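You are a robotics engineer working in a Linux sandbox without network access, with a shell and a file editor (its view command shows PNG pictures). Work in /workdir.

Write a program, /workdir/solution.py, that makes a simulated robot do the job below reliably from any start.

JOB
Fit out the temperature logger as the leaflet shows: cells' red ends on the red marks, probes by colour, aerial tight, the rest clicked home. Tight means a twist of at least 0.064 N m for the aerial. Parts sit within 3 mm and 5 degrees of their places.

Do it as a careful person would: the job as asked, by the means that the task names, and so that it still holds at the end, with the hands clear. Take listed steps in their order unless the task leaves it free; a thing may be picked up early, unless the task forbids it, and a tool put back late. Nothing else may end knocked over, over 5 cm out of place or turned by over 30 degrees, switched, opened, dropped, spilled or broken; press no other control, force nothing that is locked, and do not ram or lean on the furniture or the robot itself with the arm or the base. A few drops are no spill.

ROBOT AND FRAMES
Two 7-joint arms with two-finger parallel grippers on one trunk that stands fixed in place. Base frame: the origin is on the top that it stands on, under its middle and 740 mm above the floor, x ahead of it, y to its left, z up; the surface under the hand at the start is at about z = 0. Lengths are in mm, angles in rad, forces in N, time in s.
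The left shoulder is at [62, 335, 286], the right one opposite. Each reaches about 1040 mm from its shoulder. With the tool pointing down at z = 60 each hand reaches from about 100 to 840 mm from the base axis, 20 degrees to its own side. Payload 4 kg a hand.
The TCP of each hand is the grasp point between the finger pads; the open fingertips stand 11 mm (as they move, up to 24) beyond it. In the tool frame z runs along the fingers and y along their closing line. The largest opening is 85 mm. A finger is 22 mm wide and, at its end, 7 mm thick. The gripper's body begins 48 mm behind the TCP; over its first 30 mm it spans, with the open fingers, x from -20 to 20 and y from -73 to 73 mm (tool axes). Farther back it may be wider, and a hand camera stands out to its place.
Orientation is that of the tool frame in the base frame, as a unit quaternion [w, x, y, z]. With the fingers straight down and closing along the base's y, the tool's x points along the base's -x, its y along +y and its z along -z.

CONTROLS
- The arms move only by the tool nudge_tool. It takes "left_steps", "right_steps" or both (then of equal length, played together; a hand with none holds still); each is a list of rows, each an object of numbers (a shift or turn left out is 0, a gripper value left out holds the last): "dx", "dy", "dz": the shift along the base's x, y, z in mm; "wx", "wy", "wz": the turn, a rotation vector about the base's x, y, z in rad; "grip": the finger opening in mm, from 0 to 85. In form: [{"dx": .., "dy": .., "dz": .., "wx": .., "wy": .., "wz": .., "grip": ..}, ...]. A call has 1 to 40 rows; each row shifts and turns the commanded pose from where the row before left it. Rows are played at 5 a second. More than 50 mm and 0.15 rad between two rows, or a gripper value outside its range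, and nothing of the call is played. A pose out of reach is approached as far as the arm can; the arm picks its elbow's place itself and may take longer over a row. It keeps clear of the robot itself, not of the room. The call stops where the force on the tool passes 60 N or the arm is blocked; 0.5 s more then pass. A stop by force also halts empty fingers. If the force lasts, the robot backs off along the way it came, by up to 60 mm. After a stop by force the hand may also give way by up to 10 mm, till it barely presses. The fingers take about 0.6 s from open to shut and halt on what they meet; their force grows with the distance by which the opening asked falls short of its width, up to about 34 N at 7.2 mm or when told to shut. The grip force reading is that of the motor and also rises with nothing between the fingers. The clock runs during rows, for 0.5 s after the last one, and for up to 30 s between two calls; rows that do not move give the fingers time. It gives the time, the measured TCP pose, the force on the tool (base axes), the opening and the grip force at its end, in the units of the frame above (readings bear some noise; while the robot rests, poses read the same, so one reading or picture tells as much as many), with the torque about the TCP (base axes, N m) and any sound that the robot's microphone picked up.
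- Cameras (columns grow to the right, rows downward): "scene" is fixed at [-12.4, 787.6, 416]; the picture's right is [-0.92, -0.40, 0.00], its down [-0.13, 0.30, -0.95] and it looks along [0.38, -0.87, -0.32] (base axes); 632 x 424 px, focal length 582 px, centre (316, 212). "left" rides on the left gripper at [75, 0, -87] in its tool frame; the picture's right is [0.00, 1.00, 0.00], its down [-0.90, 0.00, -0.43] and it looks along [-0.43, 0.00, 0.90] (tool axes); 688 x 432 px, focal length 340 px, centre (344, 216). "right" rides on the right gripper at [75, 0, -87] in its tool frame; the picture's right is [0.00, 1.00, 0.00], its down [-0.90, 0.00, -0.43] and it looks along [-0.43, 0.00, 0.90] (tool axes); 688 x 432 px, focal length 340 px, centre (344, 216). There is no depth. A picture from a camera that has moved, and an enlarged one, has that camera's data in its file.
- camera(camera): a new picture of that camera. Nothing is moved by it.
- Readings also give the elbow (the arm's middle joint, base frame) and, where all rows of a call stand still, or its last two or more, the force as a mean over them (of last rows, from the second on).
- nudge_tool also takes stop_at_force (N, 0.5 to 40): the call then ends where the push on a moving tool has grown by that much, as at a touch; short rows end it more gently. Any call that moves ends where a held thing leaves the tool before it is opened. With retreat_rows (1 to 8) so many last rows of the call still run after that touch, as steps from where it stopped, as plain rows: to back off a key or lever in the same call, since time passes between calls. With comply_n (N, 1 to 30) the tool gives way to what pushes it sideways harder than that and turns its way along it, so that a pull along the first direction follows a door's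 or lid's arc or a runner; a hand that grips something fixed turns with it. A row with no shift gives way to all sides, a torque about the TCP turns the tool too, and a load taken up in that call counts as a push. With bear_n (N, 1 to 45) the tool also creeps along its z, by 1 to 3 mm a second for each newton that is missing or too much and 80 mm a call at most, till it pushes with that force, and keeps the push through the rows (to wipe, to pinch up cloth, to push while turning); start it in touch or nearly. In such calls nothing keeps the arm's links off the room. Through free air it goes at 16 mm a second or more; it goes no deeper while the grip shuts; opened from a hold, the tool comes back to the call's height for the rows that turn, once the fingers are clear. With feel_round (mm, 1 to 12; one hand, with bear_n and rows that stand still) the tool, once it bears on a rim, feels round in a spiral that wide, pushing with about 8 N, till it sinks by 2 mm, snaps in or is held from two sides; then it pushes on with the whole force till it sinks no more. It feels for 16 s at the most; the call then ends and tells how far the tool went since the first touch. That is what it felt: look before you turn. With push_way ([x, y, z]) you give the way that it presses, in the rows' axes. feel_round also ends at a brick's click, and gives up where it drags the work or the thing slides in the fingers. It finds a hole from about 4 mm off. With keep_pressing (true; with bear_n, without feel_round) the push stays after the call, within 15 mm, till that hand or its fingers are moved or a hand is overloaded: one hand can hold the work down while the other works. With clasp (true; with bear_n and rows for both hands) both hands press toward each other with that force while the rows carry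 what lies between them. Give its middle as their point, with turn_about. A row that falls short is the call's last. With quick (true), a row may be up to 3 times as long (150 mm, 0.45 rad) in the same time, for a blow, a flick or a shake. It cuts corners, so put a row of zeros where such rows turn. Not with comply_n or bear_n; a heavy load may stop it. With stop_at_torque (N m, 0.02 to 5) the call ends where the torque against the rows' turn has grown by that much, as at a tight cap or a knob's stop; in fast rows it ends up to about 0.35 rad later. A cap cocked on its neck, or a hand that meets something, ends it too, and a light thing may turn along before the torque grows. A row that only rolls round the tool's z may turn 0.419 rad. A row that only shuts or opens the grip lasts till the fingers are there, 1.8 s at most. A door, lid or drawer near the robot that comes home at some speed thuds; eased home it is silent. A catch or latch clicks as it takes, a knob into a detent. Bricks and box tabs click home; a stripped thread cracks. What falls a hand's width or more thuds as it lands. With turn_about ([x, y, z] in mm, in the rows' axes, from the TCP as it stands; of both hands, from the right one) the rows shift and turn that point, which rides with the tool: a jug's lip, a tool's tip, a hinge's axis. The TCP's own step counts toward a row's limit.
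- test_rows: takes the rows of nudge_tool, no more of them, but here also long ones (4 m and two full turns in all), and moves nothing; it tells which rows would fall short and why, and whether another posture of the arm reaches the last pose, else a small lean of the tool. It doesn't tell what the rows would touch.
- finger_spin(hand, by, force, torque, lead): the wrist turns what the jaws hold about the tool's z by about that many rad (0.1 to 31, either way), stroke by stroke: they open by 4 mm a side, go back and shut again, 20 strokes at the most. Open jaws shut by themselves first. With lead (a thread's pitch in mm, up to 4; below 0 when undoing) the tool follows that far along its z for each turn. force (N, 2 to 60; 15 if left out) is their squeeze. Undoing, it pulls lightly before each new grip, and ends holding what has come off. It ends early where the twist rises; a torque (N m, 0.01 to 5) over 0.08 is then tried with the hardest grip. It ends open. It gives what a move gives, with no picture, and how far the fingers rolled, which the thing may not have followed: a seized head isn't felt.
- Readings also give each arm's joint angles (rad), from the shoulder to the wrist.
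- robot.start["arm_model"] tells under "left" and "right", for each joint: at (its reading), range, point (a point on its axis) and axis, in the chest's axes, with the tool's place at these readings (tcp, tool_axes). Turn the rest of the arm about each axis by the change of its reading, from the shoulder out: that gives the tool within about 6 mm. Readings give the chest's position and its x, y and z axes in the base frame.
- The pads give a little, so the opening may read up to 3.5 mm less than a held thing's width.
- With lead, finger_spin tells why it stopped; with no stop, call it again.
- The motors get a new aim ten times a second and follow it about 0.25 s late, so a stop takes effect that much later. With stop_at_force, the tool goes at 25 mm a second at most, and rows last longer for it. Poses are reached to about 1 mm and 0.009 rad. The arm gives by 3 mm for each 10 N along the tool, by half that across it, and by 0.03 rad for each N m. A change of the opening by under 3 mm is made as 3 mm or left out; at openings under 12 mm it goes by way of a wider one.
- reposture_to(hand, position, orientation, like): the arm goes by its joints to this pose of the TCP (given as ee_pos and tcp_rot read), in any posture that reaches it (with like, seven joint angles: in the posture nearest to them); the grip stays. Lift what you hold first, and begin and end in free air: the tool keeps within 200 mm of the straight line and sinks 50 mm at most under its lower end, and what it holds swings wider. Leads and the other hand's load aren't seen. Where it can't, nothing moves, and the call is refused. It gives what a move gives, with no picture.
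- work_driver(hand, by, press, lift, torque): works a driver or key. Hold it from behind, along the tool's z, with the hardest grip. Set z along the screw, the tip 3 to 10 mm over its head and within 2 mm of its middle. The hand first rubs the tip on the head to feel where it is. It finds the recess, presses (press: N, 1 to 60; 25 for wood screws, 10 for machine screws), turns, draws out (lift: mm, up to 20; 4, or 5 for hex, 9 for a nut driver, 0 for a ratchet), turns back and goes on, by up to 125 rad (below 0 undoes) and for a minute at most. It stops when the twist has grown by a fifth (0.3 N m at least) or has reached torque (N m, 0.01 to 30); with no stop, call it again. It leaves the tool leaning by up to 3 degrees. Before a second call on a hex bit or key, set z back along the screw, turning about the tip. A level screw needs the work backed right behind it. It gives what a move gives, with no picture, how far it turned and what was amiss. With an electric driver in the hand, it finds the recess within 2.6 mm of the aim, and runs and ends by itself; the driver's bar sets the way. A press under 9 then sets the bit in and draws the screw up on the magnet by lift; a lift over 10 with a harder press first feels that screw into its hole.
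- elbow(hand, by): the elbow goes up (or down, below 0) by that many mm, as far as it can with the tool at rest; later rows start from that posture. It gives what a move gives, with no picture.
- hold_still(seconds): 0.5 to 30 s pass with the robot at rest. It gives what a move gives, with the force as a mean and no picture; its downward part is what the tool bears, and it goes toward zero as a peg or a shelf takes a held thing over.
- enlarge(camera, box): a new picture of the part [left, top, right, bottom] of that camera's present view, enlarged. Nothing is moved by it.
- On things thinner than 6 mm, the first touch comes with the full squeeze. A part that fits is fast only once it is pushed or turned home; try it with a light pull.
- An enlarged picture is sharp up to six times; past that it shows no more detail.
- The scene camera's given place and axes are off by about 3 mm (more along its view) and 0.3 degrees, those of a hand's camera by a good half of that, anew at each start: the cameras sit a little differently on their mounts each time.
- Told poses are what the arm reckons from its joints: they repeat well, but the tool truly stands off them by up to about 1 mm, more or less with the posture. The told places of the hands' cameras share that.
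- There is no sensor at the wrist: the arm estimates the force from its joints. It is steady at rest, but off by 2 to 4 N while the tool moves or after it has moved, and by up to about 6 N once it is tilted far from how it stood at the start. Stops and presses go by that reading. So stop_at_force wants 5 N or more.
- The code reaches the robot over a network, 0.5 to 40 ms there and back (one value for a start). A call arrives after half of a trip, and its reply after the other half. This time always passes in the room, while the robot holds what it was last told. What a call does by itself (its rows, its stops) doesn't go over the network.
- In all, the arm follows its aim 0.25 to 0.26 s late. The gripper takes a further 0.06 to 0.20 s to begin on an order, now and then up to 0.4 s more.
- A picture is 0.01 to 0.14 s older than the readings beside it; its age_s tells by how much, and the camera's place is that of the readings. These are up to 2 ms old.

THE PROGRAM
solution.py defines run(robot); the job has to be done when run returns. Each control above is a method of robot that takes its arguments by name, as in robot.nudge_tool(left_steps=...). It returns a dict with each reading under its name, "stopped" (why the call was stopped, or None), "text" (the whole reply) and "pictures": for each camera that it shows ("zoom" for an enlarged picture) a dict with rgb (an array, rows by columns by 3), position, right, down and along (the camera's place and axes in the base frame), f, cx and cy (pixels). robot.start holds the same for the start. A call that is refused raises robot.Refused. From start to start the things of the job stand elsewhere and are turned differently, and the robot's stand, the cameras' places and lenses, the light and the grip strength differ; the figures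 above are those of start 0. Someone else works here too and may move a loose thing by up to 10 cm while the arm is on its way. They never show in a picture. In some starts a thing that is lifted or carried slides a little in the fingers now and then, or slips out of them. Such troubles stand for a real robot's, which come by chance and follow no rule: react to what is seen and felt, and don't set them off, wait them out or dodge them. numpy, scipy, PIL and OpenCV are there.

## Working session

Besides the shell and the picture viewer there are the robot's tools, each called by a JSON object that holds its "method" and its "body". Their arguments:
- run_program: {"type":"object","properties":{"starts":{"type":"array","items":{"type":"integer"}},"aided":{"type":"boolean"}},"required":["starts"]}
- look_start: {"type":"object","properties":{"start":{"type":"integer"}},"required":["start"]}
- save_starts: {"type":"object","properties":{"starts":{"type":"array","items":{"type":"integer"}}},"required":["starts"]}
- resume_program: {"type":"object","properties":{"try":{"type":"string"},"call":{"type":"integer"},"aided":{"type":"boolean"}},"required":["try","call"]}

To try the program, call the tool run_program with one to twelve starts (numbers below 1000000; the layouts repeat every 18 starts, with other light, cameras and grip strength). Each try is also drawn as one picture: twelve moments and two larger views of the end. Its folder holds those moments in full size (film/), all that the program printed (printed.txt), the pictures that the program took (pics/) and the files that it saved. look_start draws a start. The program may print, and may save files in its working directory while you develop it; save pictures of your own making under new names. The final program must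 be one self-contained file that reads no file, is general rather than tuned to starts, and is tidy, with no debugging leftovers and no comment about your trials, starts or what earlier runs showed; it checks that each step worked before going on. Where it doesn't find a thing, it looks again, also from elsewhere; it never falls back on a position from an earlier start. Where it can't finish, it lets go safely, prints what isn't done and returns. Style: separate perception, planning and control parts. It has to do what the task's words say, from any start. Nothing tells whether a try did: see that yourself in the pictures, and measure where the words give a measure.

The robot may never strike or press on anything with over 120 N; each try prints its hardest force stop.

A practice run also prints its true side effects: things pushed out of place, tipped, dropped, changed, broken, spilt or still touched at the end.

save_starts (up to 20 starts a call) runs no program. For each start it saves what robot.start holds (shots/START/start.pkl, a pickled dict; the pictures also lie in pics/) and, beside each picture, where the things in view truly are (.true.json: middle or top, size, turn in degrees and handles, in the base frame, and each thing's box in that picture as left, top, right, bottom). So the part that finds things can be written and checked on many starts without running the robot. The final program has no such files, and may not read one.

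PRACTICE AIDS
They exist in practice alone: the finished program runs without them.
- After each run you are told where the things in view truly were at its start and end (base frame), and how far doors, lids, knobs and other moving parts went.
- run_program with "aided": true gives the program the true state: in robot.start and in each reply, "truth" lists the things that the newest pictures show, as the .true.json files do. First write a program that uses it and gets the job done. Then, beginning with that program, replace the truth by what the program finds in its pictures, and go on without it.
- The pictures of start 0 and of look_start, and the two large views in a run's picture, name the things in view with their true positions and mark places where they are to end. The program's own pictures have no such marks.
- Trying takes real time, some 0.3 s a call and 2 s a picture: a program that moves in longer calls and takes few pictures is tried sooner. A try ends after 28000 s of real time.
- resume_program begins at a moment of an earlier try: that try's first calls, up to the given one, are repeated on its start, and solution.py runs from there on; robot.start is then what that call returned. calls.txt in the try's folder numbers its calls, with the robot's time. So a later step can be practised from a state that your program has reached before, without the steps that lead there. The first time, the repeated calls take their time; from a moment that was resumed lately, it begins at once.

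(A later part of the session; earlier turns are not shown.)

```bash
cd /workdir && sed -n 331,640p src/c_perception.py
```

```text
LOOSE = leeway((10, 10, 10), (0.3, 0.3, 0.3))
LEVEL = leeway((10, 10, 0.3), (0.001, 0.001, 0.1))
RESTING = leeway((10, 10, 0.1), (0.01, 0.01, 0.3))
UPRIGHT = leeway((10, 10, 10), (0.001, 0.001, 0.1))
MOUNTING = leeway((1.5, 1.5, 2), (0.003, 0.003, 0.003))


def consensus(rows, offsets, quality, stiffness, reach):
    """The change of pose that brings most outline points onto edges, by a random search."""
    random, step = np.random.default_rng(0), np.zeros(6)
    spread = np.linalg.inv(stiffness)
    every = np.s_[::1 + len(rows) // 250]
    for width in np.geomspace(reach / 4, reach / 10, 5):
        steps = random.multivariate_normal(step, spread, 200)
        misses = (steps @ rows[every].T)[..., None] - offsets[every]
        best = steps[np.argsort(-(quality[every] / (1 + (misses / width) ** 2)).max(2).sum(1))[:12]]
        step, spread = best.mean(0), 0.8 * np.cov(best.T) + 0.2 * spread
    return step


def refine(kind, guess, views, others, stiffness, reaches=(4, 2, 1), camera=None):
    """Fits a pose to the edges in the views. With a camera, its error of mounting is fitted too.

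    Each view may also shift a little, since the arm knows its own place only so well.
    """
    pose, size = guess, 12 + 3 * len(views)
    for reach in reaches:
        pivot = carry(pose, kind.centre)
        columns = []
        for number, view in enumerate(views):
            outline = Outline(kind, pose, view, others)
            points, outward, axes = outline.points, outline.outward, view.pose[:3, :3]
            rows = np.zeros((len(points), size))
            rows[:, :3], rows[:, 3:6] = outward, np.cross(points - pivot, outward)
            if view.camera is camera:
                rows[:, 6:9], rows[:, 9:12] = -outward @ axes, np.cross(outward, points - view.pose[:3, 3]) @ axes
            rows[:, 12 + 3 * number:15 + 3 * number] = outward
            columns.append((rows, *outline.match(reach), 0.2 + 0.4 / view.scale(points)[:, None]))
        rows, offsets, quality, noises = map(np.concatenate, zip(*columns))
        prior, drift, step = np.eye(size) / 0.3 ** 2, np.zeros(size), np.zeros(size)
        prior[:6, :6], prior[6:12, 6:12] = stiffness, MOUNTING
        drift[:6] = *(pivot - carry(guess, kind.centre)), *rotvec(pose @ inverse(guess))
        if camera:
            drift[6:12] = *camera.error[:3, 3], *rotvec(camera.error)
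        elif reach > 2.5:
            near = leeway([reach / 2] * 3, [0.7 * reach / kind.radius] * 3)
            step[:6] = consensus(rows[:, :6], offsets, quality, stiffness + near, reach)
        for width in np.geomspace(reach if camera else min(reach, 1.2), reach / 8, 5):
            misses = ((rows @ step)[:, None] - offsets) / np.maximum(width, noises)
            trust = (quality / noises / (1 + misses ** 2)) ** 2
            step = np.linalg.solve(rows.T * trust.sum(1) @ rows + prior,
                                   rows.T @ (trust * offsets).sum(1) - prior @ drift)
        pose = changed(pose[None], step[None, :6], kind.centre)[0]
        if camera:
            camera.error = camera.error @ frame(rot(step[9:12]), step[6:9])
    return pose


def fit(kind, guess, views, others, stiffness, reaches=(4, 2, 1)):
    return judge(kind, refine(kind, guess, views, others, stiffness, reaches), views, others)


def at_rest(kind, sighting, views, others):
    """The sighting of a part that lies level, if that fits the views about as well."""
    slant = kind.slant(sighting.pose)
    if kind.level is not None or slant > 0.25:
        return sighting
    rival = fit(kind, kind.levelled(sighting.pose), views, others, UPRIGHT, (2, 1))
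    return rival if slant < 0.03 or rival.support > 0.93 * sighting.support else sighting


def lookalikes(kind, pose):
    """Poses that are easily taken for this one: turned about the main body, or shifted."""
    changes = [(0, 0, 0, *pose[:3, axis] * k * math.pi / 2)
               for axis in ((0, 1, 2) if kind.level is None else (2,)) for k in (1, 2, 3)]
    if kind is LEAFLET:
        changes = [(*pose[:3, 0] * slide, 0, 0, 0) for slide in (-140, -70, 70, 140)]
    elif kind.level is None:
        changes += [(0, 0, dz, 0, 0, 0) for dz in (-4, 4, 8)]
        changes.append((0, 0, 0, *rotvec(rot_between(pose[:3, :3] @ kind.underside(pose), -Z))))
    return changed(np.array([pose] * len(changes)), np.array(changes), kind.solids[0].centre)


def plausibility(kind, pose, others):
    """One for a thing at rest, less for one that leans, and zero for one inside another of its kind."""
    core = carry(pose, kind.centre + 0.7 * (kind.cloud - kind.centre))
    overlap = sum(kind.holds(carry(inverse(other.pose), core)).mean() for other in others if other.kind is kind)
    return ramp(overlap, 0.3, 0.05) * (1 - 0.15 * ramp(kind.slant(pose), 0.1, 0.25))


def sinking(kind, pose, others):
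    """How deep a part, without its plug, would be sunk into the table, a board or the case."""
    points = carry(pose, np.concatenate([solid.corners for solid in kind.solids if solid.colour != PLAIN]))
    floors = np.zeros(len(points))
    for other in others:
        if other.kind in (CASE, PROBE_BOARD, BATTERY_BOARD):
            top = other.kind.solids[0]
            inset = np.ptp(top.corners, axis=0) / 2 - np.abs(carry(inverse(other.pose), points) - top.centre)
            floors[inset[:, :2].min(1) > 4] = carry(other.pose, top.corners)[:, 2].max()
    return (floors - points[:, 2]).max()


def fit_part(kind, guess, views, others, reaches):
    """Fits a loose part; one that comes out sunk into a top, as along its shadow, is tried on that top."""
    sighting = fit(kind, guess, views, others, LOOSE, reaches)
    depth = sinking(kind, sighting.pose, others)
    if depth < 2.5:
        return sighting
    sighting.support *= max(0.4, 1.05 - 0.05 * depth)
    up = np.mean([view.pose[:3, 3] for view in views], axis=0) - sighting.pose[:3, 3]
    raised = fit(kind, shifted(sighting.pose, up * depth / up[2]), views, others, RESTING, reaches)
    return max(sighting, raised, key=lambda option: option.support)


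def locate(kind, views, others, low, high, hints=()):
    """The sighting of a kind of thing that the views bear out best, or None."""
    def fitted(pose):
        if kind.level is None:
            return fit_part(kind, pose, views, others, reaches)
        return fit(kind, pose, views, others, LEVEL, reaches)

    def worth(sighting):
        colour_score = max(search.score(sighting.pose[None])[0], 0)
        return max(sighting.merit, 0) * colour_score ** 0.25 * plausibility(kind, sighting.pose, others)

    search = Search(kind, views, others)
    reaches = (50, 15, 3, 1) if kind is LEAFLET else (max(7, kind.radius / 7), 3, 1)
    groups = [search.guesses(key, place) for key in kind.keys for place in search.peaks(key, low, high)]
    if not groups and not len(hints):
        return None
    poses = [*search.best(sum(groups, list(hints)), 4), *(search.best(group, 1)[0] for group in groups)]
    poses = [*search.distinct(np.array(poses), 10), *(hints if len(hints) == 1 else ())]
    best = max(map(fitted, poses), key=worth)
    for _ in range(3):
        poses = lookalikes(kind, best.pose)
        scores = search.score(poses) / max(search.score(best.pose[None])[0], 1)
        rivals = [poses[i] for i in np.argsort(-scores)[:13 if kind.level is None else 3] if scores[i] > 0.5]
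        rival = max(map(fitted, rivals), key=worth, default=best)
        if worth(rival) < 1.01 * worth(best) + 1e-9:
            break
        best = rival
    return at_rest(kind, best, views, others)


@functools.cache
def assembly(parts):
    """The case with some parts in their seats, as one kind of thing."""
    added = [Solid(solid.colour, carry(part.seat, solid.corners)) for part in parts for solid in part.kind.solids]
    return Kind(CASE.solids + added, CASE.keys, CASE.proof, level=CASE.level)


class Scene:
    """What is known about the things on the table."""

    LOW, HIGH = np.array([40.0, -620, 5]), np.array([660.0, 680, 85])

    def __init__(self):
        self.stand = Thing("stand", STAND, np.eye(4))
        self.case, self.leaflet = Thing("case", CASE), Thing("leaflet", LEAFLET)
        self.boards = [Thing("probe board", PROBE_BOARD), Thing("battery board", BATTERY_BOARD)]
        self.parts = job_parts()
        self.phantoms = []

    def known(self, *without):
        things = [self.stand, self.case, self.leaflet, *self.boards, *self.parts]
        return [thing for thing in things if thing.pose is not None and thing not in without]

    def obstacles(self, *without):
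        """The things that are known, and the wall, which stands a little way behind the leaflet."""
        return self.known(*without) + [Thing("wall", WALL, flat(self.leaflet.pose[0, 3] + 115, 0, 0))]

    def loose(self):
        """The parts that are not yet in the case, and the boards; the easiest to see come first."""
        things = [part for part in self.parts if not part.fast] + self.boards
        return sorted(things, key=lambda thing: DARK in thing.kind.keys[0])

    def seat(self, part):
        return self.case.pose @ part.seat

    def misfit(self, part):
        """How far a part is from its seat: sideways, upward, and turned."""
        seat = part.kind.nearest_twin(self.seat(part), part.pose)
        offset = part.middle - carry(seat, part.kind.centre)
        return math.hypot(*offset[:2]), offset[2], turn_between(seat, part.pose)

    def is_home(self, part):
        sideways, upward, turn = self.misfit(part)
        return part.fast and sideways < 3 and upward < 2.5 and turn < 0.08

    def place(self, thing, pose):
        """Notes a thing's pose; what is fast in the case goes with the case."""
        thing.pose = thing.kind.unrolled(pose)
        for part in self.parts if thing is self.case else ():
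            if part.fast:
                part.pose = self.seat(part)

    def lose(self, thing):
        """Forgets a thing's pose, and keeps where it was."""
        if thing.pose is not None:
            thing.last_place, thing.pose = thing.middle, None
        thing.doubtful, thing.fast, thing.fitted = True, False, False

    def accept(self, thing, sighting, proof):
        found = sighting is not None and sighting.support > proof * thing.strictness * thing.kind.proof
        if found:
            self.place(thing, sighting.pose)
            thing.doubtful &= sighting.support < 1.2 * thing.kind.proof
        return found

    def find(self, thing, views, centre=None, spread=None, proof=1.0):
        """Searches the views for a thing, everywhere or round a place, and tells whether it is there."""
        low, high = self.LOW, self.HIGH
        if centre is not None:
            low, high = np.append(centre[:2] - spread, low[2]), np.append(centre[:2] + spread, high[2])
        kind, riders, hints = thing.kind, (), [] if thing.pose is None else [thing.pose]
        if thing is self.case:
            riders = tuple(part for part in self.parts if part.fast)
            kind = assembly(riders)
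        elif thing is self.leaflet:
            hints = [flat(x, y, 0, math.radians(yaw)) for x in range(400, 760, 25)
                     for y in range(-400, 401, 50) for yaw in range(-130, -49, 8)]
        phantoms = [phantom for phantom in self.phantoms if phantom.kind is kind]
        sighting = locate(kind, views, self.known(thing, *riders) + phantoms, low, high, hints)
        note("find", thing, sighting and sighting.pose, sighting and sighting.support, bool(sighting and sighting.support > proof * kind.proof), views)  # DEV
        return self.accept(thing, sighting, proof)

    def track(self, thing, views, stiffness=None, proof=1.0):
        """Follows a thing that has moved a few millimetres at the most, and tells whether it is there."""
        kind, others = thing.kind, self.known(thing)
        if stiffness is None:
            sighting = fit(kind, thing.pose, views, others, LOOSE if kind.level is None else LEVEL)
            sighting = at_rest(kind, sighting, views, others)
        else:
            sighting = fit(kind, thing.pose, views, others, stiffness)
        note("track", thing, sighting.pose, sighting.support, sighting.support > proof * kind.proof, views)  # DEV
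        return self.accept(thing, sighting, proof)

    def regauge(self, held, views):
        """Measures a part in the fingers, and tells whether it is to be seen there.

        One camera can hardly tell its distance or its turn about the pads, so these are taken to
        be as they were, unless the picture is much better explained by a slip.
        """
        kind, tool, others = held.kind, views[0].tool, self.known()
        sight = unit(held.middle - views[0].pose[:3, 3])
        axes = np.transpose([np.cross(tool[:3, 1], sight), tool[:3, 1], sight])
        firm, *sunk = (fit(kind, shifted(held.pose, -Z * drop), views, others,
                           leeway((1, 1, 0.05), (0.002,) * 3, axes), (2.5, 1)) for drop in (0, 3, 6, 9, 12))
        slid = max(sunk, key=lambda sighting: sighting.support)
        best = slid if slid.support > 1.15 * firm.support + 0.03 else firm
        swung = fit(kind, best.pose, views, others, leeway((6, 1, 3), (0.002, 0.1, 0.002), axes), (8, 3, 1))
        best = swung if swung.support > 1.35 * best.support + 0.04 else best
        note("in hand", held, tool, firm, slid if best is firm else best, best is not firm, views)  # DEV
        if best.support > 0.6 * kind.proof:
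            held.pose = best.pose
        return best.support > 0.6 * kind.proof

    def showing(self, thing, views):
        """The views that show most of a thing, if it is where it is thought to be."""
        points = carry(thing.pose, thing.kind.cloud[::1 + len(thing.kind.cloud) // 60])
        shown = []
        for view in views:
            eye = view.pose[:3, 3]
            free = first_met(view.hand + self.known(thing), eye, points)[0] > np.linalg.norm(points - eye, axis=1) - 3
            if (free & view.contains(view.project(points), 3)).mean() > 0.7:
                shown.append(view)
        return shown

    def review(self, views, *without):
        """Checks the loose things that the views show, and forgets those that are no longer there."""
        for thing in self.loose():
            if thing.pose is not None and thing not in without:
                shown = self.showing(thing, views)
                if len(shown) > 1 and not (self.track(thing, shown) or self.find(thing, shown, thing.middle, 60)):
                    self.lose(thing)

    def calibrate(self, camera, views):
        """Learns a camera's error of mounting from views of the case, and tells whether that worked."""
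        others = self.known(self.case)
        pose = refine(CASE, self.case.pose, views, others, LEVEL, (5, 3, 2, 1, 1), camera)
        support = judge(CASE, pose, views, others).support
        note("calibrate", self.case, pose, support, camera.error[:3, 3], views)  # DEV
        if support > CASE.proof:
            self.place(self.case, pose)
        else:
            camera.error = np.eye(4)
        return support > CASE.proof
```

```bash
cd /workdir && cat src/d_planning.py
```

```text
# =====================================================================================
# Planning
# =====================================================================================

def cost_first(option):
    """The key that ranks options which begin with their cost."""
    return option[0]


class Kinematics:
    """A shoulder-elbow-wrist model of one arm, good enough to judge reach and joint limits."""

    SWIVELS = (0.0, -0.3, 0.3, -0.6, 0.6)

    def __init__(self, model, chest):
        points = np.array(model["point"]) + chest
        axes = np.array(model["axis"])
        tool = np.array(model["tool_axes"]).T
        shoulder, elbow, wrist = points[1], points[3], points[5]
        self.shoulder = np.array([points[0][0], points[0][1], shoulder[2]])
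        self.upper = np.linalg.norm(elbow - shoulder)
        self.fore = np.linalg.norm(wrist - elbow)
        self.hand = np.linalg.norm(np.array(model["tcp"]) + chest - wrist)
        self.limits = np.array(model["range"])
        self.signs = np.ones(7)
        for joint, link in ((0, Z), (2, elbow - shoulder), (4, wrist - elbow), (6, tool[:, 2])):
            self.signs[joint] = np.sign(axes[joint] @ link)
        self.flange = self._chain(np.array(model["at"]) * self.signs).T @ tool

    @staticmethod
    def _chain(angles):
        rotation = np.eye(3)
        for joint, angle in enumerate(angles):
            rotation = rotation @ rot((Y if joint % 2 else Z) * angle)
        return rotation

    def _solve(self, pose, swivel):
        """Joint angles with the elbow swung from its highest place; the wrist bends either way."""
        reach = pose[:3, 3] - self.hand * pose[:3, 2] - self.shoulder
        span = np.linalg.norm(reach)
        cosine = (span ** 2 - self.upper ** 2 - self.fore ** 2) / (2 * self.upper * self.fore)
        bend = math.acos(float(np.clip(cosine, -1, 1)))
        lift = math.atan2(self.fore * math.sin(bend), self.upper + self.fore * math.cos(bend))
        pitch = angle_between(Z, reach) - lift
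        upper = rot(unit(reach) * swivel) @ self._chain([math.atan2(reach[1], reach[0]), pitch])
        side = 1 if upper[0, 2] * reach[0] + upper[1, 2] * reach[1] >= 0 else -1
        first = zyz_angles(upper, side)
        wrist = (upper @ rot(Y * bend)).T @ pose[:3, :3] @ self.flange.T
        return [np.array([*first, bend, *zyz_angles(wrist, way)]) * self.signs for way in (1, -1)]

    def posture(self, pose):
        """The best joint angles for a tool pose, and their ease: room to the limits, 0 if none."""
        best, best_ease = None, -np.inf
        for swivel in self.SWIVELS:
            for angles in self._solve(pose, swivel):
                room = np.minimum(angles - self.limits[:, 0], self.limits[:, 1] - angles)
                room[3] = 4 * min(room[3], angles[3] - 0.5)
                room[4] -= 0.9
                ease = min(room[1:].min(), 0.6)
                ease = ease * (1 - abs(swivel)) if ease > 0 else ease
                ease -= 0.01 * abs(angles[4])
                if ease > best_ease:
                    best, best_ease = angles, ease
            if best_ease > 0.4:
                break
        return best, best_ease

    def twist(self, angles):
        """How far the wrist is wound up."""
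        signed = np.asarray(angles) * self.signs
        return signed[4] + signed[6]

    def twist_after(self, angles, path):
        twist = self.twist(angles)
        for pose in path:
            twist += wrap(self.twist(self._solve(pose, 0.0)[0]) - twist)
        return twist


def zyz_angles(rotation, way):
    middle = way * math.acos(float(np.clip(rotation[2, 2], -1, 1)))
    first = math.atan2(way * rotation[1, 2], way * rotation[0, 2]) if abs(middle) > 1e-3 else 0.0
    return first, middle, yaw_of(rot(-Y * middle) @ rot(-Z * first) @ rotation)


class Relief:
    """The height of everything on the table, by the square millimetre, grown by a few margins."""

    CORNER, SIZE, MARGINS = np.array([-120, -720]), np.array([960, 1480]), (1, 3, 6, 12)

    def __init__(self, things):
        tenths = np.zeros(self.SIZE, np.int16)
        for thing in things:
            for solid in thing.kind.solids:
                window, top = self._top_view(solid, thing.pose.tobytes())
                tenths[window] = np.maximum(tenths[window], top)
        self.grown = {margin: cv2.dilate(tenths, disc(margin)) for margin in self.MARGINS}

    @classmethod
    @functools.lru_cache(maxsize=100)
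    def _top_view(cls, solid, pose_bytes):
        pose = np.frombuffer(pose_bytes).reshape(4, 4)
        cells = cls._cells(carry(pose, solid.corners))
        window = tuple(slice(low, high + 1) for low, high in zip(cells.min(0), cells.max(0)))
        x, y = np.mgrid[window] + cls.CORNER[:, None, None]
        origins = carry(inverse(pose), np.stack([x, y, np.full_like(x, 1000)], -1))
        drop = np.array([solid.cast(line, -pose[2:3, :3]) for line in origins])
        return window, (10 * np.maximum(1000 - drop, 0)).round().astype(np.int16)

    @classmethod
    def _cells(cls, points):
        return np.clip((points[..., :2] - cls.CORNER + 0.5).astype(np.int32), 0, cls.SIZE - 1)

    def room(self, points, margin):
        """How far a cloud could sink before one of its points comes within the margin of something."""
        cells = self._cells(points)
        return (points[..., 2] - self.grown[margin][cells[..., 0], cells[..., 1]] / 10).min(-1)

    def hides(self, target, eye):
        return self.room(np.linspace(target, eye, 80)[3:], 3) < 0

    def tips_cost(self, tips):
        """Zero for fingers with room all round, infinite for those that would touch something."""
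        room = self.room(tips, 1)
        return (np.where(room < 0.8, math.inf, 0.3 * ramp(room, 3, 0.8))
                + 0.9 * (self.room(tips, 3) < 0.8) + 0.15 * (self.room(tips, 6) < 0.8))

    def hand_cost(self, tool, gaps):
        body = carry(tool, HAND_BODY.cloud)
        wide_room = self.room(body, 12)
        if self.room(body, 6) < 5 or wide_room < -250:
            return math.inf
        tips = carry(tool, np.concatenate([fingers(round(gap)).cloud for gap in gaps]))
        return float(self.tips_cost(tips)) + 0.4 * (wide_room < 10)

    def free_spots(self, count):
        """Places on the bare table, well within reach, with the most room round them."""
        room = cv2.distanceTransform((self.grown[1] == 0).astype(np.uint8), cv2.DIST_L2, 3)
        places = np.mgrid[200:461:20, -460:461:20].reshape(2, -1).T
        room = room[tuple(self._cells(places).T)]
        worth = np.minimum(room, 110) - 0.1 * np.linalg.norm(places - (340, 0), axis=1)
        spots = []
        for place, space in zip(places[np.argsort(-worth)], room[np.argsort(-worth)]):
            if len(spots) < count and all(np.linalg.norm(place - spot) > 110 for spot, _ in spots):
                spots.append((place, space))
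        return spots


class Planner:
    """Finds tool poses and ways for one arm."""

    FAR_SIDE = 410

    def __init__(self, side, model, chest):
        self.side, self.sign = side, 1 if side == "left" else -1
        self.kinematics = Kinematics(model, chest)
        self.eases = {}
        self.shunned = []

    def station(self, x, y):
        """A pose high over the arm's own half, with the camera facing the middle."""
        return frame(tool_rotation(-self.sign * math.pi / 2), (x, self.sign * y, 380))

    def reach_cost(self, tool):
        """Zero for a tool pose within easy reach, infinite for one that is out of it."""
        key = (tool[:3] * (20, 20, 20, 0.1)).round().astype(int).tobytes()
        if key not in self.eases:
            self.eases[key] = self.kinematics.posture(tool)[1]
        across = -(self.sign * carry(tool, HAND_BODY.corners)[:, 1]).min()
        if self.eases[key] < 0.08 or across > self.FAR_SIDE:
            return math.inf
        failures = sum(distance(tool, pose) < 90 and turn_between(tool, pose) < 0.5 for pose in self.shunned)
        return 6 * max(0, 0.35 - self.eases[key]) + 0.003 * max(0, -self.sign * tool[1, 3]) + 2 * failures

    def windings(self, angles, start, end):
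        """The whole extra turns that bring the wrist to the end pose within its limits."""
        goal = self.kinematics.twist(self.kinematics.posture(end)[0])
        twist = self.kinematics.twist_after(angles, tool_line(start, end, 0, 60, 0.4))
        return round((twist - goal) / math.tau)

    @staticmethod
    def in_the_open(pose, share=1.0):
        """The pose drawn toward the middle of the table and set upright, both by a share of the way."""
        heading, lean = heading_and_lean(pose)
        return frame(tool_rotation(heading, (1 - share) * lean),
                     pose[:3, 3] + share * ((380, 0, 0) - pose[:3, 3]) * (1, 0.4, 0))

    def way(self, relief, angles, start, end, cloud, clearance=15):
        """Tool poses from over the start to over the end that keep the cloud clear, or None."""
        turns, best, best_cost = self.windings(angles, start, end), None, math.inf
        for margin, pull in ((12, 0), (12, 0.4), (12, 1), (6, 0.4), (6, 1)):
            first, last = self.in_the_open(start, pull), self.in_the_open(end, pull)
            path = [start, *tool_line(first, last, turns, 30, 0.13)]
            if pull:
                path[1:] = *tool_line(start, first, 0, 30), *path[1:], *tool_line(last, end, 0, 30)
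            floor = max(pose[2, 3] + clearance - relief.room(carry(pose, cloud), margin) for pose in path)
            if floor > 450:
                continue
            path = [shifted(pose, Z * max(0, floor - pose[2, 3])) for pose in path]
            ease = min(self.kinematics.posture(pose)[1] for pose in path[::-2])
            cost = floor + 50 * pull + 30 * (12 - margin) + 600 * max(0, 0.15 - ease)
            if ease > 0 and cost < best_cost:
                best, best_cost = path, cost
            if ease > 0.15 and floor < 250:
                break
        return best

    def can_tour(self, relief, angles, poses, cloud):
        """Whether there is a way from each of the poses to the next."""
        for start, end in itertools.pairwise(poses):
            if self.way(relief, angles, start, end, cloud) is None:
                return False
            angles = self.kinematics.posture(end)[0]
        return True

    def lookouts(self, relief, start, target, height, tried=()):
        """Sets of three tool poses whose camera sees the target from different sides, with their costs."""
        for heading in np.arange(12) * math.tau / 12:
            rotation = tool_rotation(heading)
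            for rise in (0, 50, 110, 180):
                eyes = [target + (height + rise) * (rot(Z * heading) @ (-back, aside, 1))
                        for back, aside in ((0.12, -0.38), (0.65, 0), (0.12, 0.38))]
                poses = [frame(rotation, eye - rotation @ CAMERA_PLACE) for eye in eyes]
                cost = 3 * sum(relief.hand_cost(shifted(pose, -10 * Z), (85,)) for pose in poses)
                cost += sum(map(self.reach_cost, poses)) if math.isfinite(cost) else 0
                if math.isfinite(cost):
                    cost += rise / 80 + 0.2 * turn_between(start, poses[0])
                    cost += sum(2 * relief.hides(target, eye) for eye in eyes)
                    cost += sum(3 * max(0, 1.6 - turn_between(old, poses[0])) for old in tried)
                    yield cost, min(poses, poses[::-1], key=lambda way: distance(start, way[0]))
                    break


def grasps_across(kind, axis, width):
    """Tool poses in a part's frame that close on it along one axis, with the cost and bearing of each."""
    first = X if axis[2] else Z
    span = np.arange(-round(kind.radius), round(kind.radius) + 1)
    plane = (span[:, None, None] * first + span[:, None] * np.cross(axis, first)).reshape(-1, 3)
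    wide, wider = ([kind.holds(kind.centre + plane + side * axis * half, 0.12) for side in (-1, 1)]
                   for half in (width / 2, width / 2 + 1))
    faces = plane[np.all(wide, axis=0) & ~np.any(wider, axis=0)]
    middle, tip = kind.centre + faces.mean(0), tip_reach(width)
    faces, body = faces - faces.mean(0), kind.cloud - middle
    thickness = 2 * np.abs(body @ axis)
    deepest = np.select([thickness > width + 2, thickness > 12], [-2, 36], 46 + tip)
    for bearing in range(32):
        along = rot(axis * bearing * math.tau / 32) @ first
        across = np.cross(axis, along)
        u, v = faces @ across, faces @ along
        for aside in (a for a in (0, -4, 4, -8, 8, -14, 14, -24, 24, -40, 40) if abs(a) < u.max() + 3):
            limit = (body @ along + deepest)[np.abs(body @ across - aside) < 22].min()
            depths = np.arange(min(limit, v.max() + 8), v.min() + 3, -1.4)[:, None]
            shares = ramp(depths - v, 1, 6.5) * ramp(np.abs(u - aside), 11, 8) + 1e-9
            weights = shares / shares.sum(1, keepdims=True)
            centres = weights @ faces
            spreads = np.sqrt(np.abs(weights @ (faces ** 2).sum(1) - (centres ** 2).sum(1)))
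            firmness = shares.max(1) * spreads
            costs = (3 / (1 + firmness) + 0.03 * np.linalg.norm(centres, axis=1)
                     + 0.06 * np.abs(centres @ across - aside))
            for depth, cost in zip(depths[firmness > 0.45, 0], costs[firmness > 0.45]):
                for side in (-1, 1) if cost < 2.3 else ():
                    yield (frame(np.transpose([side * across, side * axis, along]),
                                 middle + aside * across + (depth - tip) * along), cost, side * (bearing + 1))


SPARE_COST = 3.0


@functools.cache
def grasps(kind):
    """All grasps of a kind of part as arrays: tool poses, costs, families and widths."""
    grips, spare_grips = kind.handling.grips, kind.handling.spare_grips
    rows = [(tool, cost + (0.25 * number if number < len(grips) else SPARE_COST), 100 * number + bearing, width)
            for number, (axis, width) in enumerate(grips + spare_grips)
            for tool, cost, bearing in grasps_across(kind, axis, width)]
    return [np.array(column) for column in zip(*rows)]


def squared(error, grasp, kind):
    """Where a part lies in jaws that closed on it a little off: they centre it and set it square."""
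    centre = carry(error @ grasp, kind.centre) * (1, 0, 1)
    rotation = rot(Y * rotvec(error)[1]) @ grasp[:3, :3]
    return frame(rotation, centre - rotation @ kind.centre)


def way_out(tool):
    """The most upward direction in which open fingers can leave a part."""
    return unit(Z - tool[2, 1] * tool[:3, 1])


@dataclass
class Hold:
    """A tool pose on a part, with the opening that the fingers have before and after."""
    tool: np.ndarray
    gap: float
    cost: float


PLAYS = ((12, 0.0), (7, 0.3))


def hold_at(relief, tool, width):
    """The hold with an opening that leaves the fingers room to come and go."""
    backs = (0, 10, 25) if abs(tool[2, 1]) > 0.06 else (0,)
    stops = [shifted(tool, way_out(tool) * back) for back in backs]
    cost, gap = min((extra + max(relief.hand_cost(stop, (width, width + play)) for stop in stops),
                     width + play) for play, extra in PLAYS)
    return Hold(tool, gap, cost)


class Holds:
    """The room that each grasp has on a part in one pose: first roughly for all, then on demand."""

    def __init__(self, relief, kind, pose, most_lean=1.15, most_roll=0.55, lean_cost=0.4, most_cost=math.inf):
        tools, costs, _, self.widths = grasps(kind)
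        self.relief, self.kind, self.pose = relief, kind, pose
        self.tools = (pose @ kind.twins)[:, None].astype(np.float32) @ tools.astype(np.float32)
        lean, roll = np.arccos(np.clip(-self.tools[..., 2, 2], -1, 1)), np.abs(self.tools[..., 2, 1])
        self.tilts = np.where((lean < most_lean) & (roll < math.sin(most_roll)) & (costs < most_cost),
                              lean_cost * lean * (lean + 0.5) + roll ** 2, math.inf)
        self.bounds, self.known = self.tilts.copy(), {}
        for width in set(self.widths):
            corners = fingers(round(width + PLAYS[-1][0])).corners
            corners = thinned(corners[corners[:, 2] > -30], 8).astype(np.float32)
            for tools, bounds in zip(self.tools, self.bounds):
                some = np.isfinite(bounds) & (self.widths == width)
                bounds[some] += relief.tips_cost(
                    corners @ tools[some, :3, :3].transpose(0, 2, 1) + tools[some, None, :3, 3])

    @property
    def least(self):
        """No move to or from this pose can cost less."""
        return (grasps(self.kind)[1] + self.bounds).min()

    def options(self, number):
        """The holds that have room for one of the grasps."""
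        if number not in self.known:
            self.known[number] = []
            for twin in np.flatnonzero(np.isfinite(self.bounds[:, number])):
                tool = self.pose @ self.kind.twins[twin] @ grasps(self.kind)[0][number]
                hold = hold_at(self.relief, tool, self.widths[number])
                hold.cost += self.tilts[twin, number]
                if math.isfinite(hold.cost):
                    self.known[number].append(hold)
        return self.known[number]


@dataclass
class Move:
    """One arm takes a part with one grasp, to its seat or to a place on the table."""
    side: str
    width: float
    pick: Hold
    put: Hold
    goal: np.ndarray
    cost: float


def best_move(planners, source, goal, limit=math.inf):
    """The cheapest move between two poses of a part that costs less than the limit, or None."""
    _, costs, families, widths = grasps(source.kind)
    bounds = costs + source.bounds.min(0) + goal.bounds.min(0)
    best, tries = None, collections.Counter()
    for number in np.argsort(bounds):
        if bounds[number] >= limit - 0.05 or tries.total() > 120:
            break
        if tries[families[number]] >= 5:
            continue
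        tries[families[number]] += 1
        for planner in planners if source.options(number) and goal.options(number) else ():
            picks, puts = (sorted(((hold.cost + planner.reach_cost(hold.tool), hold)
                                   for hold in holds.options(number)), key=cost_first)[:8]
                           for holds in (source, goal))
            for (pick_cost, pick), (put_cost, put) in itertools.product(picks, puts):
                cost = costs[number] + pick_cost + put_cost + 0.02 * np.abs(pick.tool - put.tool)[:3, :3].sum()
                if cost < limit:
                    best, limit = Move(planner.side, widths[number], pick, put, goal.pose, cost), cost
    return best


def parking_poses(relief, kind):
    """For each way of lying, the poses in which a part can be laid down on the bare table."""
    for down in kind.handling.parks:
        rest = frame(rot_between(down, -Z))
        centre, lowest = carry(rest, kind.centre), carry(rest, kind.corners)[:, 2].min()
        yaws = [0] if kind.is_round and down[2] else np.arange(8) * math.tau / 8
        yield [flat(*spot, -lowest, yaw) @ shifted(rest, -centre * (1, 1, 0))
               for spot, room in relief.free_spots(5) if room > kind.radius + 12 for yaw in yaws]


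def next_move(planners, relief, part, seat):
    """The move that takes a part to its seat, or first to where it can be held much better."""
    kind = part.kind
    source = Holds(relief, kind, part.pose)
    seated = Holds(relief, kind, seat, kind.handling.lean, 0.1, 1.2, SPARE_COST)
    direct = best_move(planners, source, seated)
    if direct and direct.cost < seated.least + 1.6:
        return direct
    best, best_cost, last_moves = direct, direct.cost - 1.2 if direct else math.inf, []
    for poses in parking_poses(relief, kind):
        for pose in poses:
            parked = Holds(relief, kind, pose, most_roll=0.1)
            onward = best_move(planners, parked, seated, best_cost - 0.3)
            if onward:
                last_moves.append((onward.cost, pose))
                move = best_move(planners, source, parked)
                if move and onward.cost + 0.3 * move.cost < best_cost:
                    best, best_cost = move, onward.cost + 0.3 * move.cost
        if best:
            return best
    stages = [Holds(relief, kind, pose, most_roll=0.1) for _, pose in sorted(last_moves, key=cost_first)[:5]]
    return parking_move(planners, source, stages)


def parking_move(planners, source, stages):
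    """The move that lays a part on the bare table, best where a second one takes it to one of the stages."""
    best, best_cost = None, math.inf
    for poses in parking_poses(source.relief, source.kind):
        for pose in poses:
            parked = Holds(source.relief, source.kind, pose, most_roll=0.1)
            move = best_move(planners, source, parked, best_cost)
            if move:
                seconds = [best_move(planners, parked, stage, best_cost - move.cost) for stage in stages]
                cost = move.cost + min((second.cost for second in seconds if second), default=20)
                if cost < best_cost:
                    best, best_cost = move, cost
        if best:
            return best
    return None


def best_put(planner, relief, kind, grasp, width, goals, like):
    """The best hold in which a part, as it now lies in the fingers, comes to one of the goals."""
    holds = []
    for goal, twin in itertools.product(goals, kind.twins):
        tool = goal @ twin @ inverse(grasp)
        if angle_between(-Z, tool[:3, 2]) < 1.2 and abs(tool[2, 1]) < 0.2:
            hold = hold_at(relief, tool, width)
            if math.isfinite(hold.cost):
                hold.cost += planner.reach_cost(tool) + 0.1 * turn_between(tool, like)
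                holds.append(hold)
    return min((hold for hold in holds if math.isfinite(hold.cost)), key=lambda hold: hold.cost, default=None)


def best_press(planners, relief, kind, pose):
    """The arm and the hold in which the fingertips stand on top of a part, or None."""
    (point, gap), options = kind.handling.top, []
    for heading in yaw_of(pose) + np.arange(12) * math.tau / 12:
        tool = frame(tool_rotation(heading), carry(pose, point) + Z * tip_reach(gap))
        cost = relief.hand_cost(shifted(tool, -Z * 2), (gap,))
        options += [(planner.side, Hold(tool, gap, cost + planner.reach_cost(tool))) for planner in planners]
    best = min(options, key=lambda option: option[1].cost)
    return best if math.isfinite(best[1].cost) else None


def poses_behind(cloud, way):
    """Tool poses whose shut fingers stand just behind a part, upright or leaning, with their costs."""
    rear = cloud[cloud @ way < (cloud @ way).min() + 1.5].mean(0)
    across, bottom = np.cross(Z, way), cloud[:, 2].min()
    leans = [np.zeros(3)] + [rot(Z * k * math.tau / 8) @ way * lean for lean in (0.4, 0.8) for k in range(8)]
    for lean, quarter in itertools.product(leans, range(4)):
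        rotation = tool_rotation(math.atan2(way[1], way[0]) + quarter * math.pi / 2, lean)
        points = fingers(0).cloud @ rotation.T
        heights = points[:, 2] - points[:, 2].min()
        front = (points[heights < np.ptp(cloud[:, 2]) + 3] @ way).max()
        middle = points[heights < 7].mean(0) @ across
        for aside, rise in itertools.product((0, -4, 4, -7, 7), (2.5, 6)):
            place = rear + way * (-4 - front) + across * (aside - middle)
            place[2] = bottom + rise - points[:, 2].min()
            yield frame(rotation, place), 2 * np.linalg.norm(lean) + 0.05 * (abs(aside) + rise)


def best_shove(planners, relief, kind, pose):
    """The arm, tool pose and shift that shove a part to where it can be gripped, or None."""
    core = carry(pose, kind.centre + 0.6 * (kind.cloud - kind.centre)) + Z * 2
    lying = abs(pose[2, 2]) < 0.7
    along = unit(pose[:3, 2 if lying else 0] * (1, 1, 0))
    count = 2 if kind.is_round and lying else 8
    for length, k in itertools.product(range(40, 161, 30), range(count)):
        way = rot(Z * k * math.tau / count) @ along
        steps = np.arange(0, length + 1, 10)[:, None] * way
        if (relief.room(core + steps[1:, None], 1).min() < 0
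                or Holds(relief, kind, shifted(pose, steps[-1])).least > SPARE_COST):
            continue
        options = []
        for tool, cost in poses_behind(carry(pose, kind.cloud), way):
            if math.isfinite(relief.hand_cost(tool, (0,))):
                cost += max(relief.hand_cost(shifted(tool, step), (0,)) for step in steps)
                options += [(cost + planner.reach_cost(tool) + planner.reach_cost(shifted(tool, steps[-1])),
                             planner.side, tool) for planner in planners if math.isfinite(cost)]
        cost, side, tool = min(options, key=cost_first, default=(math.inf, None, None))
        if math.isfinite(cost):
            return side, tool, steps[-1]
    return None
```

```bash
cd /workdir && sed -n 1,330p src/e_control.py
```

```text
# =====================================================================================
# Control
# =====================================================================================

PRESS_FORCE = 33


class Setback(Exception):
    """A step went wrong in a way that a fresh look and another try may mend."""


class Link:
    """The robot, with its latest readings and a count of the clicks that it has heard."""

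    def __init__(self, robot):
        self.robot, self.readings, self.clicks = robot, dict(robot.start), 0

    def call(self, name, **arguments):
        try:
            reply = getattr(self.robot, name)(**arguments)
        except self.robot.Refused as refusal:
            raise Setback(f"{name} was refused: {refusal}") from refusal
        self.readings.update(reply)
        self.clicks += any(sound in str(reply.get("heard")) for sound in ("snap", "click"))
        heard(name, arguments, reply)  # DEV
        return reply


@dataclass
class Load:
    """A part in the fingers: its pose in the tool frame, its width, the opening on it, and its origin.

    Once it has slid by an unknown amount, the sag is how much lower it may hang.
    """
    part: Thing
    grasp: np.ndarray
    width: float
    gap: float
    origin: np.ndarray
    sag: float = 0.0


class Arm:
    """The moves of one arm, with its gripper and its camera."""

    OPEN, HIGH, GIVE = 85.0, 380.0, 0.3

    def __init__(self, link, side):
        self.link, self.side, self.camera, self.load = link, side, Camera(), None
        start = link.readings
        self.planner = Planner(side, start["arm_model"][side], np.array(start["chest position"]))
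        self.first_view = View(start["pictures"][side], self.camera, self.pose, self.gap)

    def reading(self, name):
        return self.link.readings[f"{self.side}_{name}"]

    @property
    def pose(self):
        w, x, y, z = self.reading("tcp_rot")
        return frame(Rotation.from_quat([x, y, z, w]).as_matrix(), self.reading("ee_pos"))

    @property
    def gap(self):
        return float(np.clip(self.reading("finger_gap"), 0, self.OPEN))

    def cloud(self, *gaps):
        """Points on the hand and on what it holds, in the tool frame."""
        clouds = [HAND_BODY.cloud] + [fingers(round(gap)).cloud for gap in (self.gap, *gaps) if gap is not None]
        if self.load:
            part = carry(self.load.grasp, self.load.part.kind.cloud)
            clouds += [part - sag * self.pose[2, :3] for sag in {0, self.load.sag}]
        return np.concatenate(clouds)

    def rows(self, path, step=45.0, turn_step=0.14):
        """The rows that lead from where the tool stands through some poses."""
        rows = []
        for before, after in itertools.pairwise([self.pose, *path]):
            change = np.append(after[:3, 3] - before[:3, 3], rotvec(after @ inverse(before)))
            count = max(1, math.ceil(distance(before, after) / step), math.ceil(turn_between(before, after) / turn_step))
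            rows += [dict(zip(("dx", "dy", "dz", "wx", "wy", "wz"), (change / count).tolist())) for _ in range(count)]
        return rows

    def play(self, rows, **options):
        """Plays rows, makes sure that the load is still there, and tells why they stopped, if they did."""
        for first in range(0, len(rows), 40):
            stopped = self.link.call("nudge_tool", **{f"{self.side}_steps": rows[first:first + 40]}, **options)["stopped"]
            self.check_load()
            if stopped:
                return stopped
        return None

    def check_load(self):
        """Notices a load that has gone, or that has slid until the fingers hold a thinner piece of it."""
        load = self.load
        if load and self.gap < 1.2:
            self.load, load.part.last_place = None, self.pose[:3, 3]
            raise Setback(f"the {load.part.name} slipped out of the fingers")
        if load and not load.sag and self.gap < load.gap - 2.5:
            self.distrust_load()

    def distrust_load(self):
        self.load.sag = 45.0
        raise Setback(f"the {self.load.part.name} has slid in the fingers")

    def follow(self, path, step=45.0, gap=None):
        """Goes through poses in free air; empty fingers may take a new opening."""
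        rows, goal = self.rows(path, step) + [{}, {}], path[-1]
        if gap is not None and not self.load:
            rows[0]["grip"] = float(gap)
        stopped = self.play(rows)
        if not stopped and 4 < distance(self.pose, goal) < 20:
            stopped = self.play(self.rows([goal], 10) + [{}, {}])
        if stopped or distance(self.pose, goal) > 6 or turn_between(self.pose, goal) > 0.06:
            note("short", self.side, stopped, self.pose, goal, self.reading("joint angles"))  # DEV
            self.planner.shunned.append(goal)
            raise Setback(f"the {self.side} arm did not get where it was sent")

    def reaches(self, path):
        """Whether the robot itself finds every pose of a way within reach."""
        rows = self.rows(path[::-1 - len(path) // 38][::-1], 1000, 3)
        reply = self.link.call("test_rows", **{f"{self.side}_steps": rows})
        return "fall short" not in reply["text"]

    def can_tour(self, relief, poses):
        return self.planner.can_tour(relief, self.reading("joint angles"), [self.pose, *poses], self.cloud(self.OPEN))

    def reposture(self, goal):
        """Goes by the joints, high over the table, into the usual posture over a goal."""
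        self.follow([shifted(self.pose, Z * max(0, self.HIGH - self.pose[2, 3]))])
        over = shifted(goal, Z * max(0, self.HIGH - goal[2, 3]))
        self.link.call("reposture_to", hand=self.side, position=over[:3, 3].tolist(),
                       orientation=np.roll(Rotation.from_matrix(over[:3, :3]).as_quat(), 1).tolist(),
                       like=self.planner.kinematics.posture(over)[0].tolist())
        self.check_load()

    def travel(self, relief, goal, gap=None):
        """Goes up, across and down to a pose; the fingers go to their new opening on the way across."""
        for goes_first in (self.planner.station(400, 250), self.planner.in_the_open(goal), None):
            way = self.planner.way(relief, self.reading("joint angles"), self.pose, goal, self.cloud(gap),
                                   30 if self.load else 15)
            if way and self.reaches(way + [goal]):
                break
            note("no way", self.side, bool(way), goal, self.reading("joint angles"))  # DEV
            if goes_first is None:
                self.planner.shunned.append(goal)
                raise Setback(f"the {self.side} arm has no way to its goal")
            self.reposture(goes_first)
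        if distance(self.pose, way[0]) > 2:
            self.follow(way[:1], 25)
        self.follow(way[1:], 20 if self.load else 45, gap)
        if distance(self.pose, goal) > 2:
            self.follow([goal], 20)

    def settle(self, goal, tolerance=0.4):
        """Closes in on a pose that is near by, unless the tool already bears on something."""
        for _ in range(5):
            there = distance(self.pose, goal) < tolerance and turn_between(self.pose, goal) < 0.008
            if there or self.reading("contact_force")[2] > 9:
                break
            self.follow([goal], 8)

    def feel_to(self, goal, force=7.0):
        """Goes toward a pose until something is touched, and tells how far it then is."""
        for _ in range(3):
            before = self.pose
            stopped = self.play(self.rows([goal], 2.5) + [{}], stop_at_force=force)
            if not stopped or distance(before, self.pose) < 1.5:
                break
        return distance(self.pose, goal)

    def give_up(self, tool, retreat, reason):
        """Draws back from a tool pose that didn't serve, and shuns it from then on."""
        self.planner.shunned.append(tool)
        self.follow([retreat], 10)
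        raise Setback(reason)

    def push_down(self, force, rows=8, **options):
        """Bears down with a force, takes the push off again, and tells how the push ended."""
        stopped = self.play([{} for _ in range(rows)], bear_n=force, push_way=[0, 0, -1], **options)
        note("bore", self.pose, self.reading("contact_force"))  # DEV
        self.play([{"dz": self.GIVE * max(0.0, self.reading("contact_force")[2] - 2)}, {}, {}])
        return str(stopped)

    def feel_in(self, force):
        """Feels round on a rim for the hole, pushes in, and tells whether it found one."""
        return "sank" in self.push_down(force, 3, feel_round=3)

    def grip(self, gap):
        if gap > 0:
            self.load = None
        self.play([{"grip": float(gap)}, {}, {}])

    def held(self):
        return self.load and Thing(self.load.part.name, self.load.part.kind, self.pose @ self.load.grasp)

    def look(self, target=None, width=None):
        """A view of the hand's camera, enlarged so that it spans a width round the target."""
        if target is None:
            picture = self.link.call("camera", camera=self.side)["pictures"][self.side]
        else:
            view = self.first_view
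            size = np.array(view.rgb.shape[1::-1])
            target = carry(view.tool @ inverse(self.pose), target)
            half = np.clip(width * view.scale(target) / size[0], 1 / 6, 0.99) * size / 2
            middle = np.clip(view.project(target), half, size - half)
            box = np.append(middle - half, middle + half).round().astype(int).tolist()
            picture = self.link.call("enlarge", camera=self.side, box=box)["pictures"]["zoom"]
        return View(picture, self.camera, self.pose, self.gap, self.held())


class Job:
    """Fits the parts one after the other, and checks each."""

    ATTEMPTS = 12
    SURVEYS = ([(320, 40), (320, 280), (320, 520)], [(400, 0), (380, 200), (300, 420)])

    def __init__(self, robot):
        self.link, self.scene = Link(robot), Scene()
        self.arms = {side: Arm(self.link, side) for side in ("right", "left")}
        self.planners = [arm.planner for arm in self.arms.values()]
        self.arm = self.arms["left"]
        self.surveys = itertools.cycle(self.SURVEYS)
        self.presses = collections.Counter()
        self.lookouts = collections.defaultdict(list)
        self.missed_at, self.distrusted = {}, set()

    # ----- getting about

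    def relief(self, *without):
        if self.scene.leaflet.pose is None:
            return Relief([self.scene.stand, Thing("unknown", UNKNOWN, np.eye(4))])
        return Relief(self.scene.obstacles(*without))

    def park(self):
        """Takes the working arm out of the way, elbow and all."""
        arm, planner = self.arm, self.arm.planner
        home = planner.station(320, 520)
        if distance(arm.pose, home) > 10:
            arm.travel(self.relief(), home, Arm.OPEN)
        note("parked", arm.side, arm.reading("elbow"), arm.reading("joint angles"))  # DEV
        if planner.sign * (planner.kinematics.shoulder[1] - arm.reading("elbow")[1]) > 60:
            arm.reposture(home)
        return True

    def use(self, side):
        """Makes one arm the working one."""
        if self.arm.side != side:
            self.park()
            self.arm = self.arms[side]
        return self.arm

    def use_nearer(self, place):
        return self.use("left" if place[1] > 70 else "right" if place[1] < -70 else self.arm.side)

    # ----- looking

    def survey(self):
        """Views of the whole table from both arms."""
        views, stations, relief = [], next(self.surveys), self.relief()
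        for side in self.arms:
            arm, taken = self.use(side), []
            for station in stations:
                arm.travel(relief, arm.planner.station(*station), Arm.OPEN)
                taken.append(arm.look())
            arm.camera.balance(taken)
            views += taken
        return views

    def look_at(self, target, height, width, tried=(), switch_cost=2.5):
        """Views of a place from three sides, by the working arm unless the other sees it much better."""
        relief, options = self.relief(), []
        for arm in sorted(self.arms.values(), key=lambda arm: arm is not self.arm):
            extra = 0 if arm is self.arm else switch_cost
            if all(cost > extra for cost, _, _ in options):
                options += [(cost + extra, arm, poses)
                            for cost, poses in arm.planner.lookouts(relief, arm.pose, target, height, tried)]
        if not options:
            raise Setback("there is no place to look from")
        options = [(arm, poses) for _, arm, poses in sorted(options, key=cost_first)]
        arm, poses = next(((arm, poses) for arm, poses in options[:6] if arm.can_tour(relief, poses)), options[0])
        self.use(arm.side)
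        views = []
        for pose in poses:
            arm.travel(relief, pose, Arm.OPEN)
            views.append(arm.look(target, width))
        return views

    def calibrate(self, side):
        arm, views = self.use(side), []
        for _ in range(4):
            views += self.look_at(self.scene.case.pose[:3, 3], 250, 420, [view.tool for view in views], math.inf)
            if len(views) > 3 and self.scene.calibrate(arm.camera, views[-6:]):
                return
        raise Setback("the case doesn't look as it should")

    def take_stock(self):
        """Finds the case, the leaflet, the boards and the parts."""
        scene, views = self.scene, self.survey()
        if not (scene.find(scene.case, views) and scene.find(scene.leaflet, views)):
            raise Setback("the case and the leaflet are not both to be seen")
        for side in ("left", "right"):
            self.calibrate(side)
        for thing in scene.loose():
            if DARK not in thing.kind.keys[0]:
                scene.find(thing, views)
        for board in scene.boards:
            if board.pose is not None:
                self.look_round(board.middle)
        return True

    def look_round(self, place, tried=()):
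        """Checks all that is round a place, and searches there for things that are missing."""
        self.use_nearer(place)
        views = self.look_at(place * (1, 1, 0), 340, 620, tried)
        self.scene.review(views)
        for thing in self.scene.loose():
            if thing.pose is None:
                self.scene.find(thing, views, place, 190, 0.8)
        return views

    def close_views(self, thing):
        """Views of a thing from a new side. A doubtful thing that can't be looked at gives none."""
        radius = thing.kind.radius
        try:
            views = self.look_at(thing.middle, 160 + 1.4 * radius, 3.2 * radius + 90, self.lookouts[thing][-2:])
        except Setback:
            if thing.doubtful:
                return []
```

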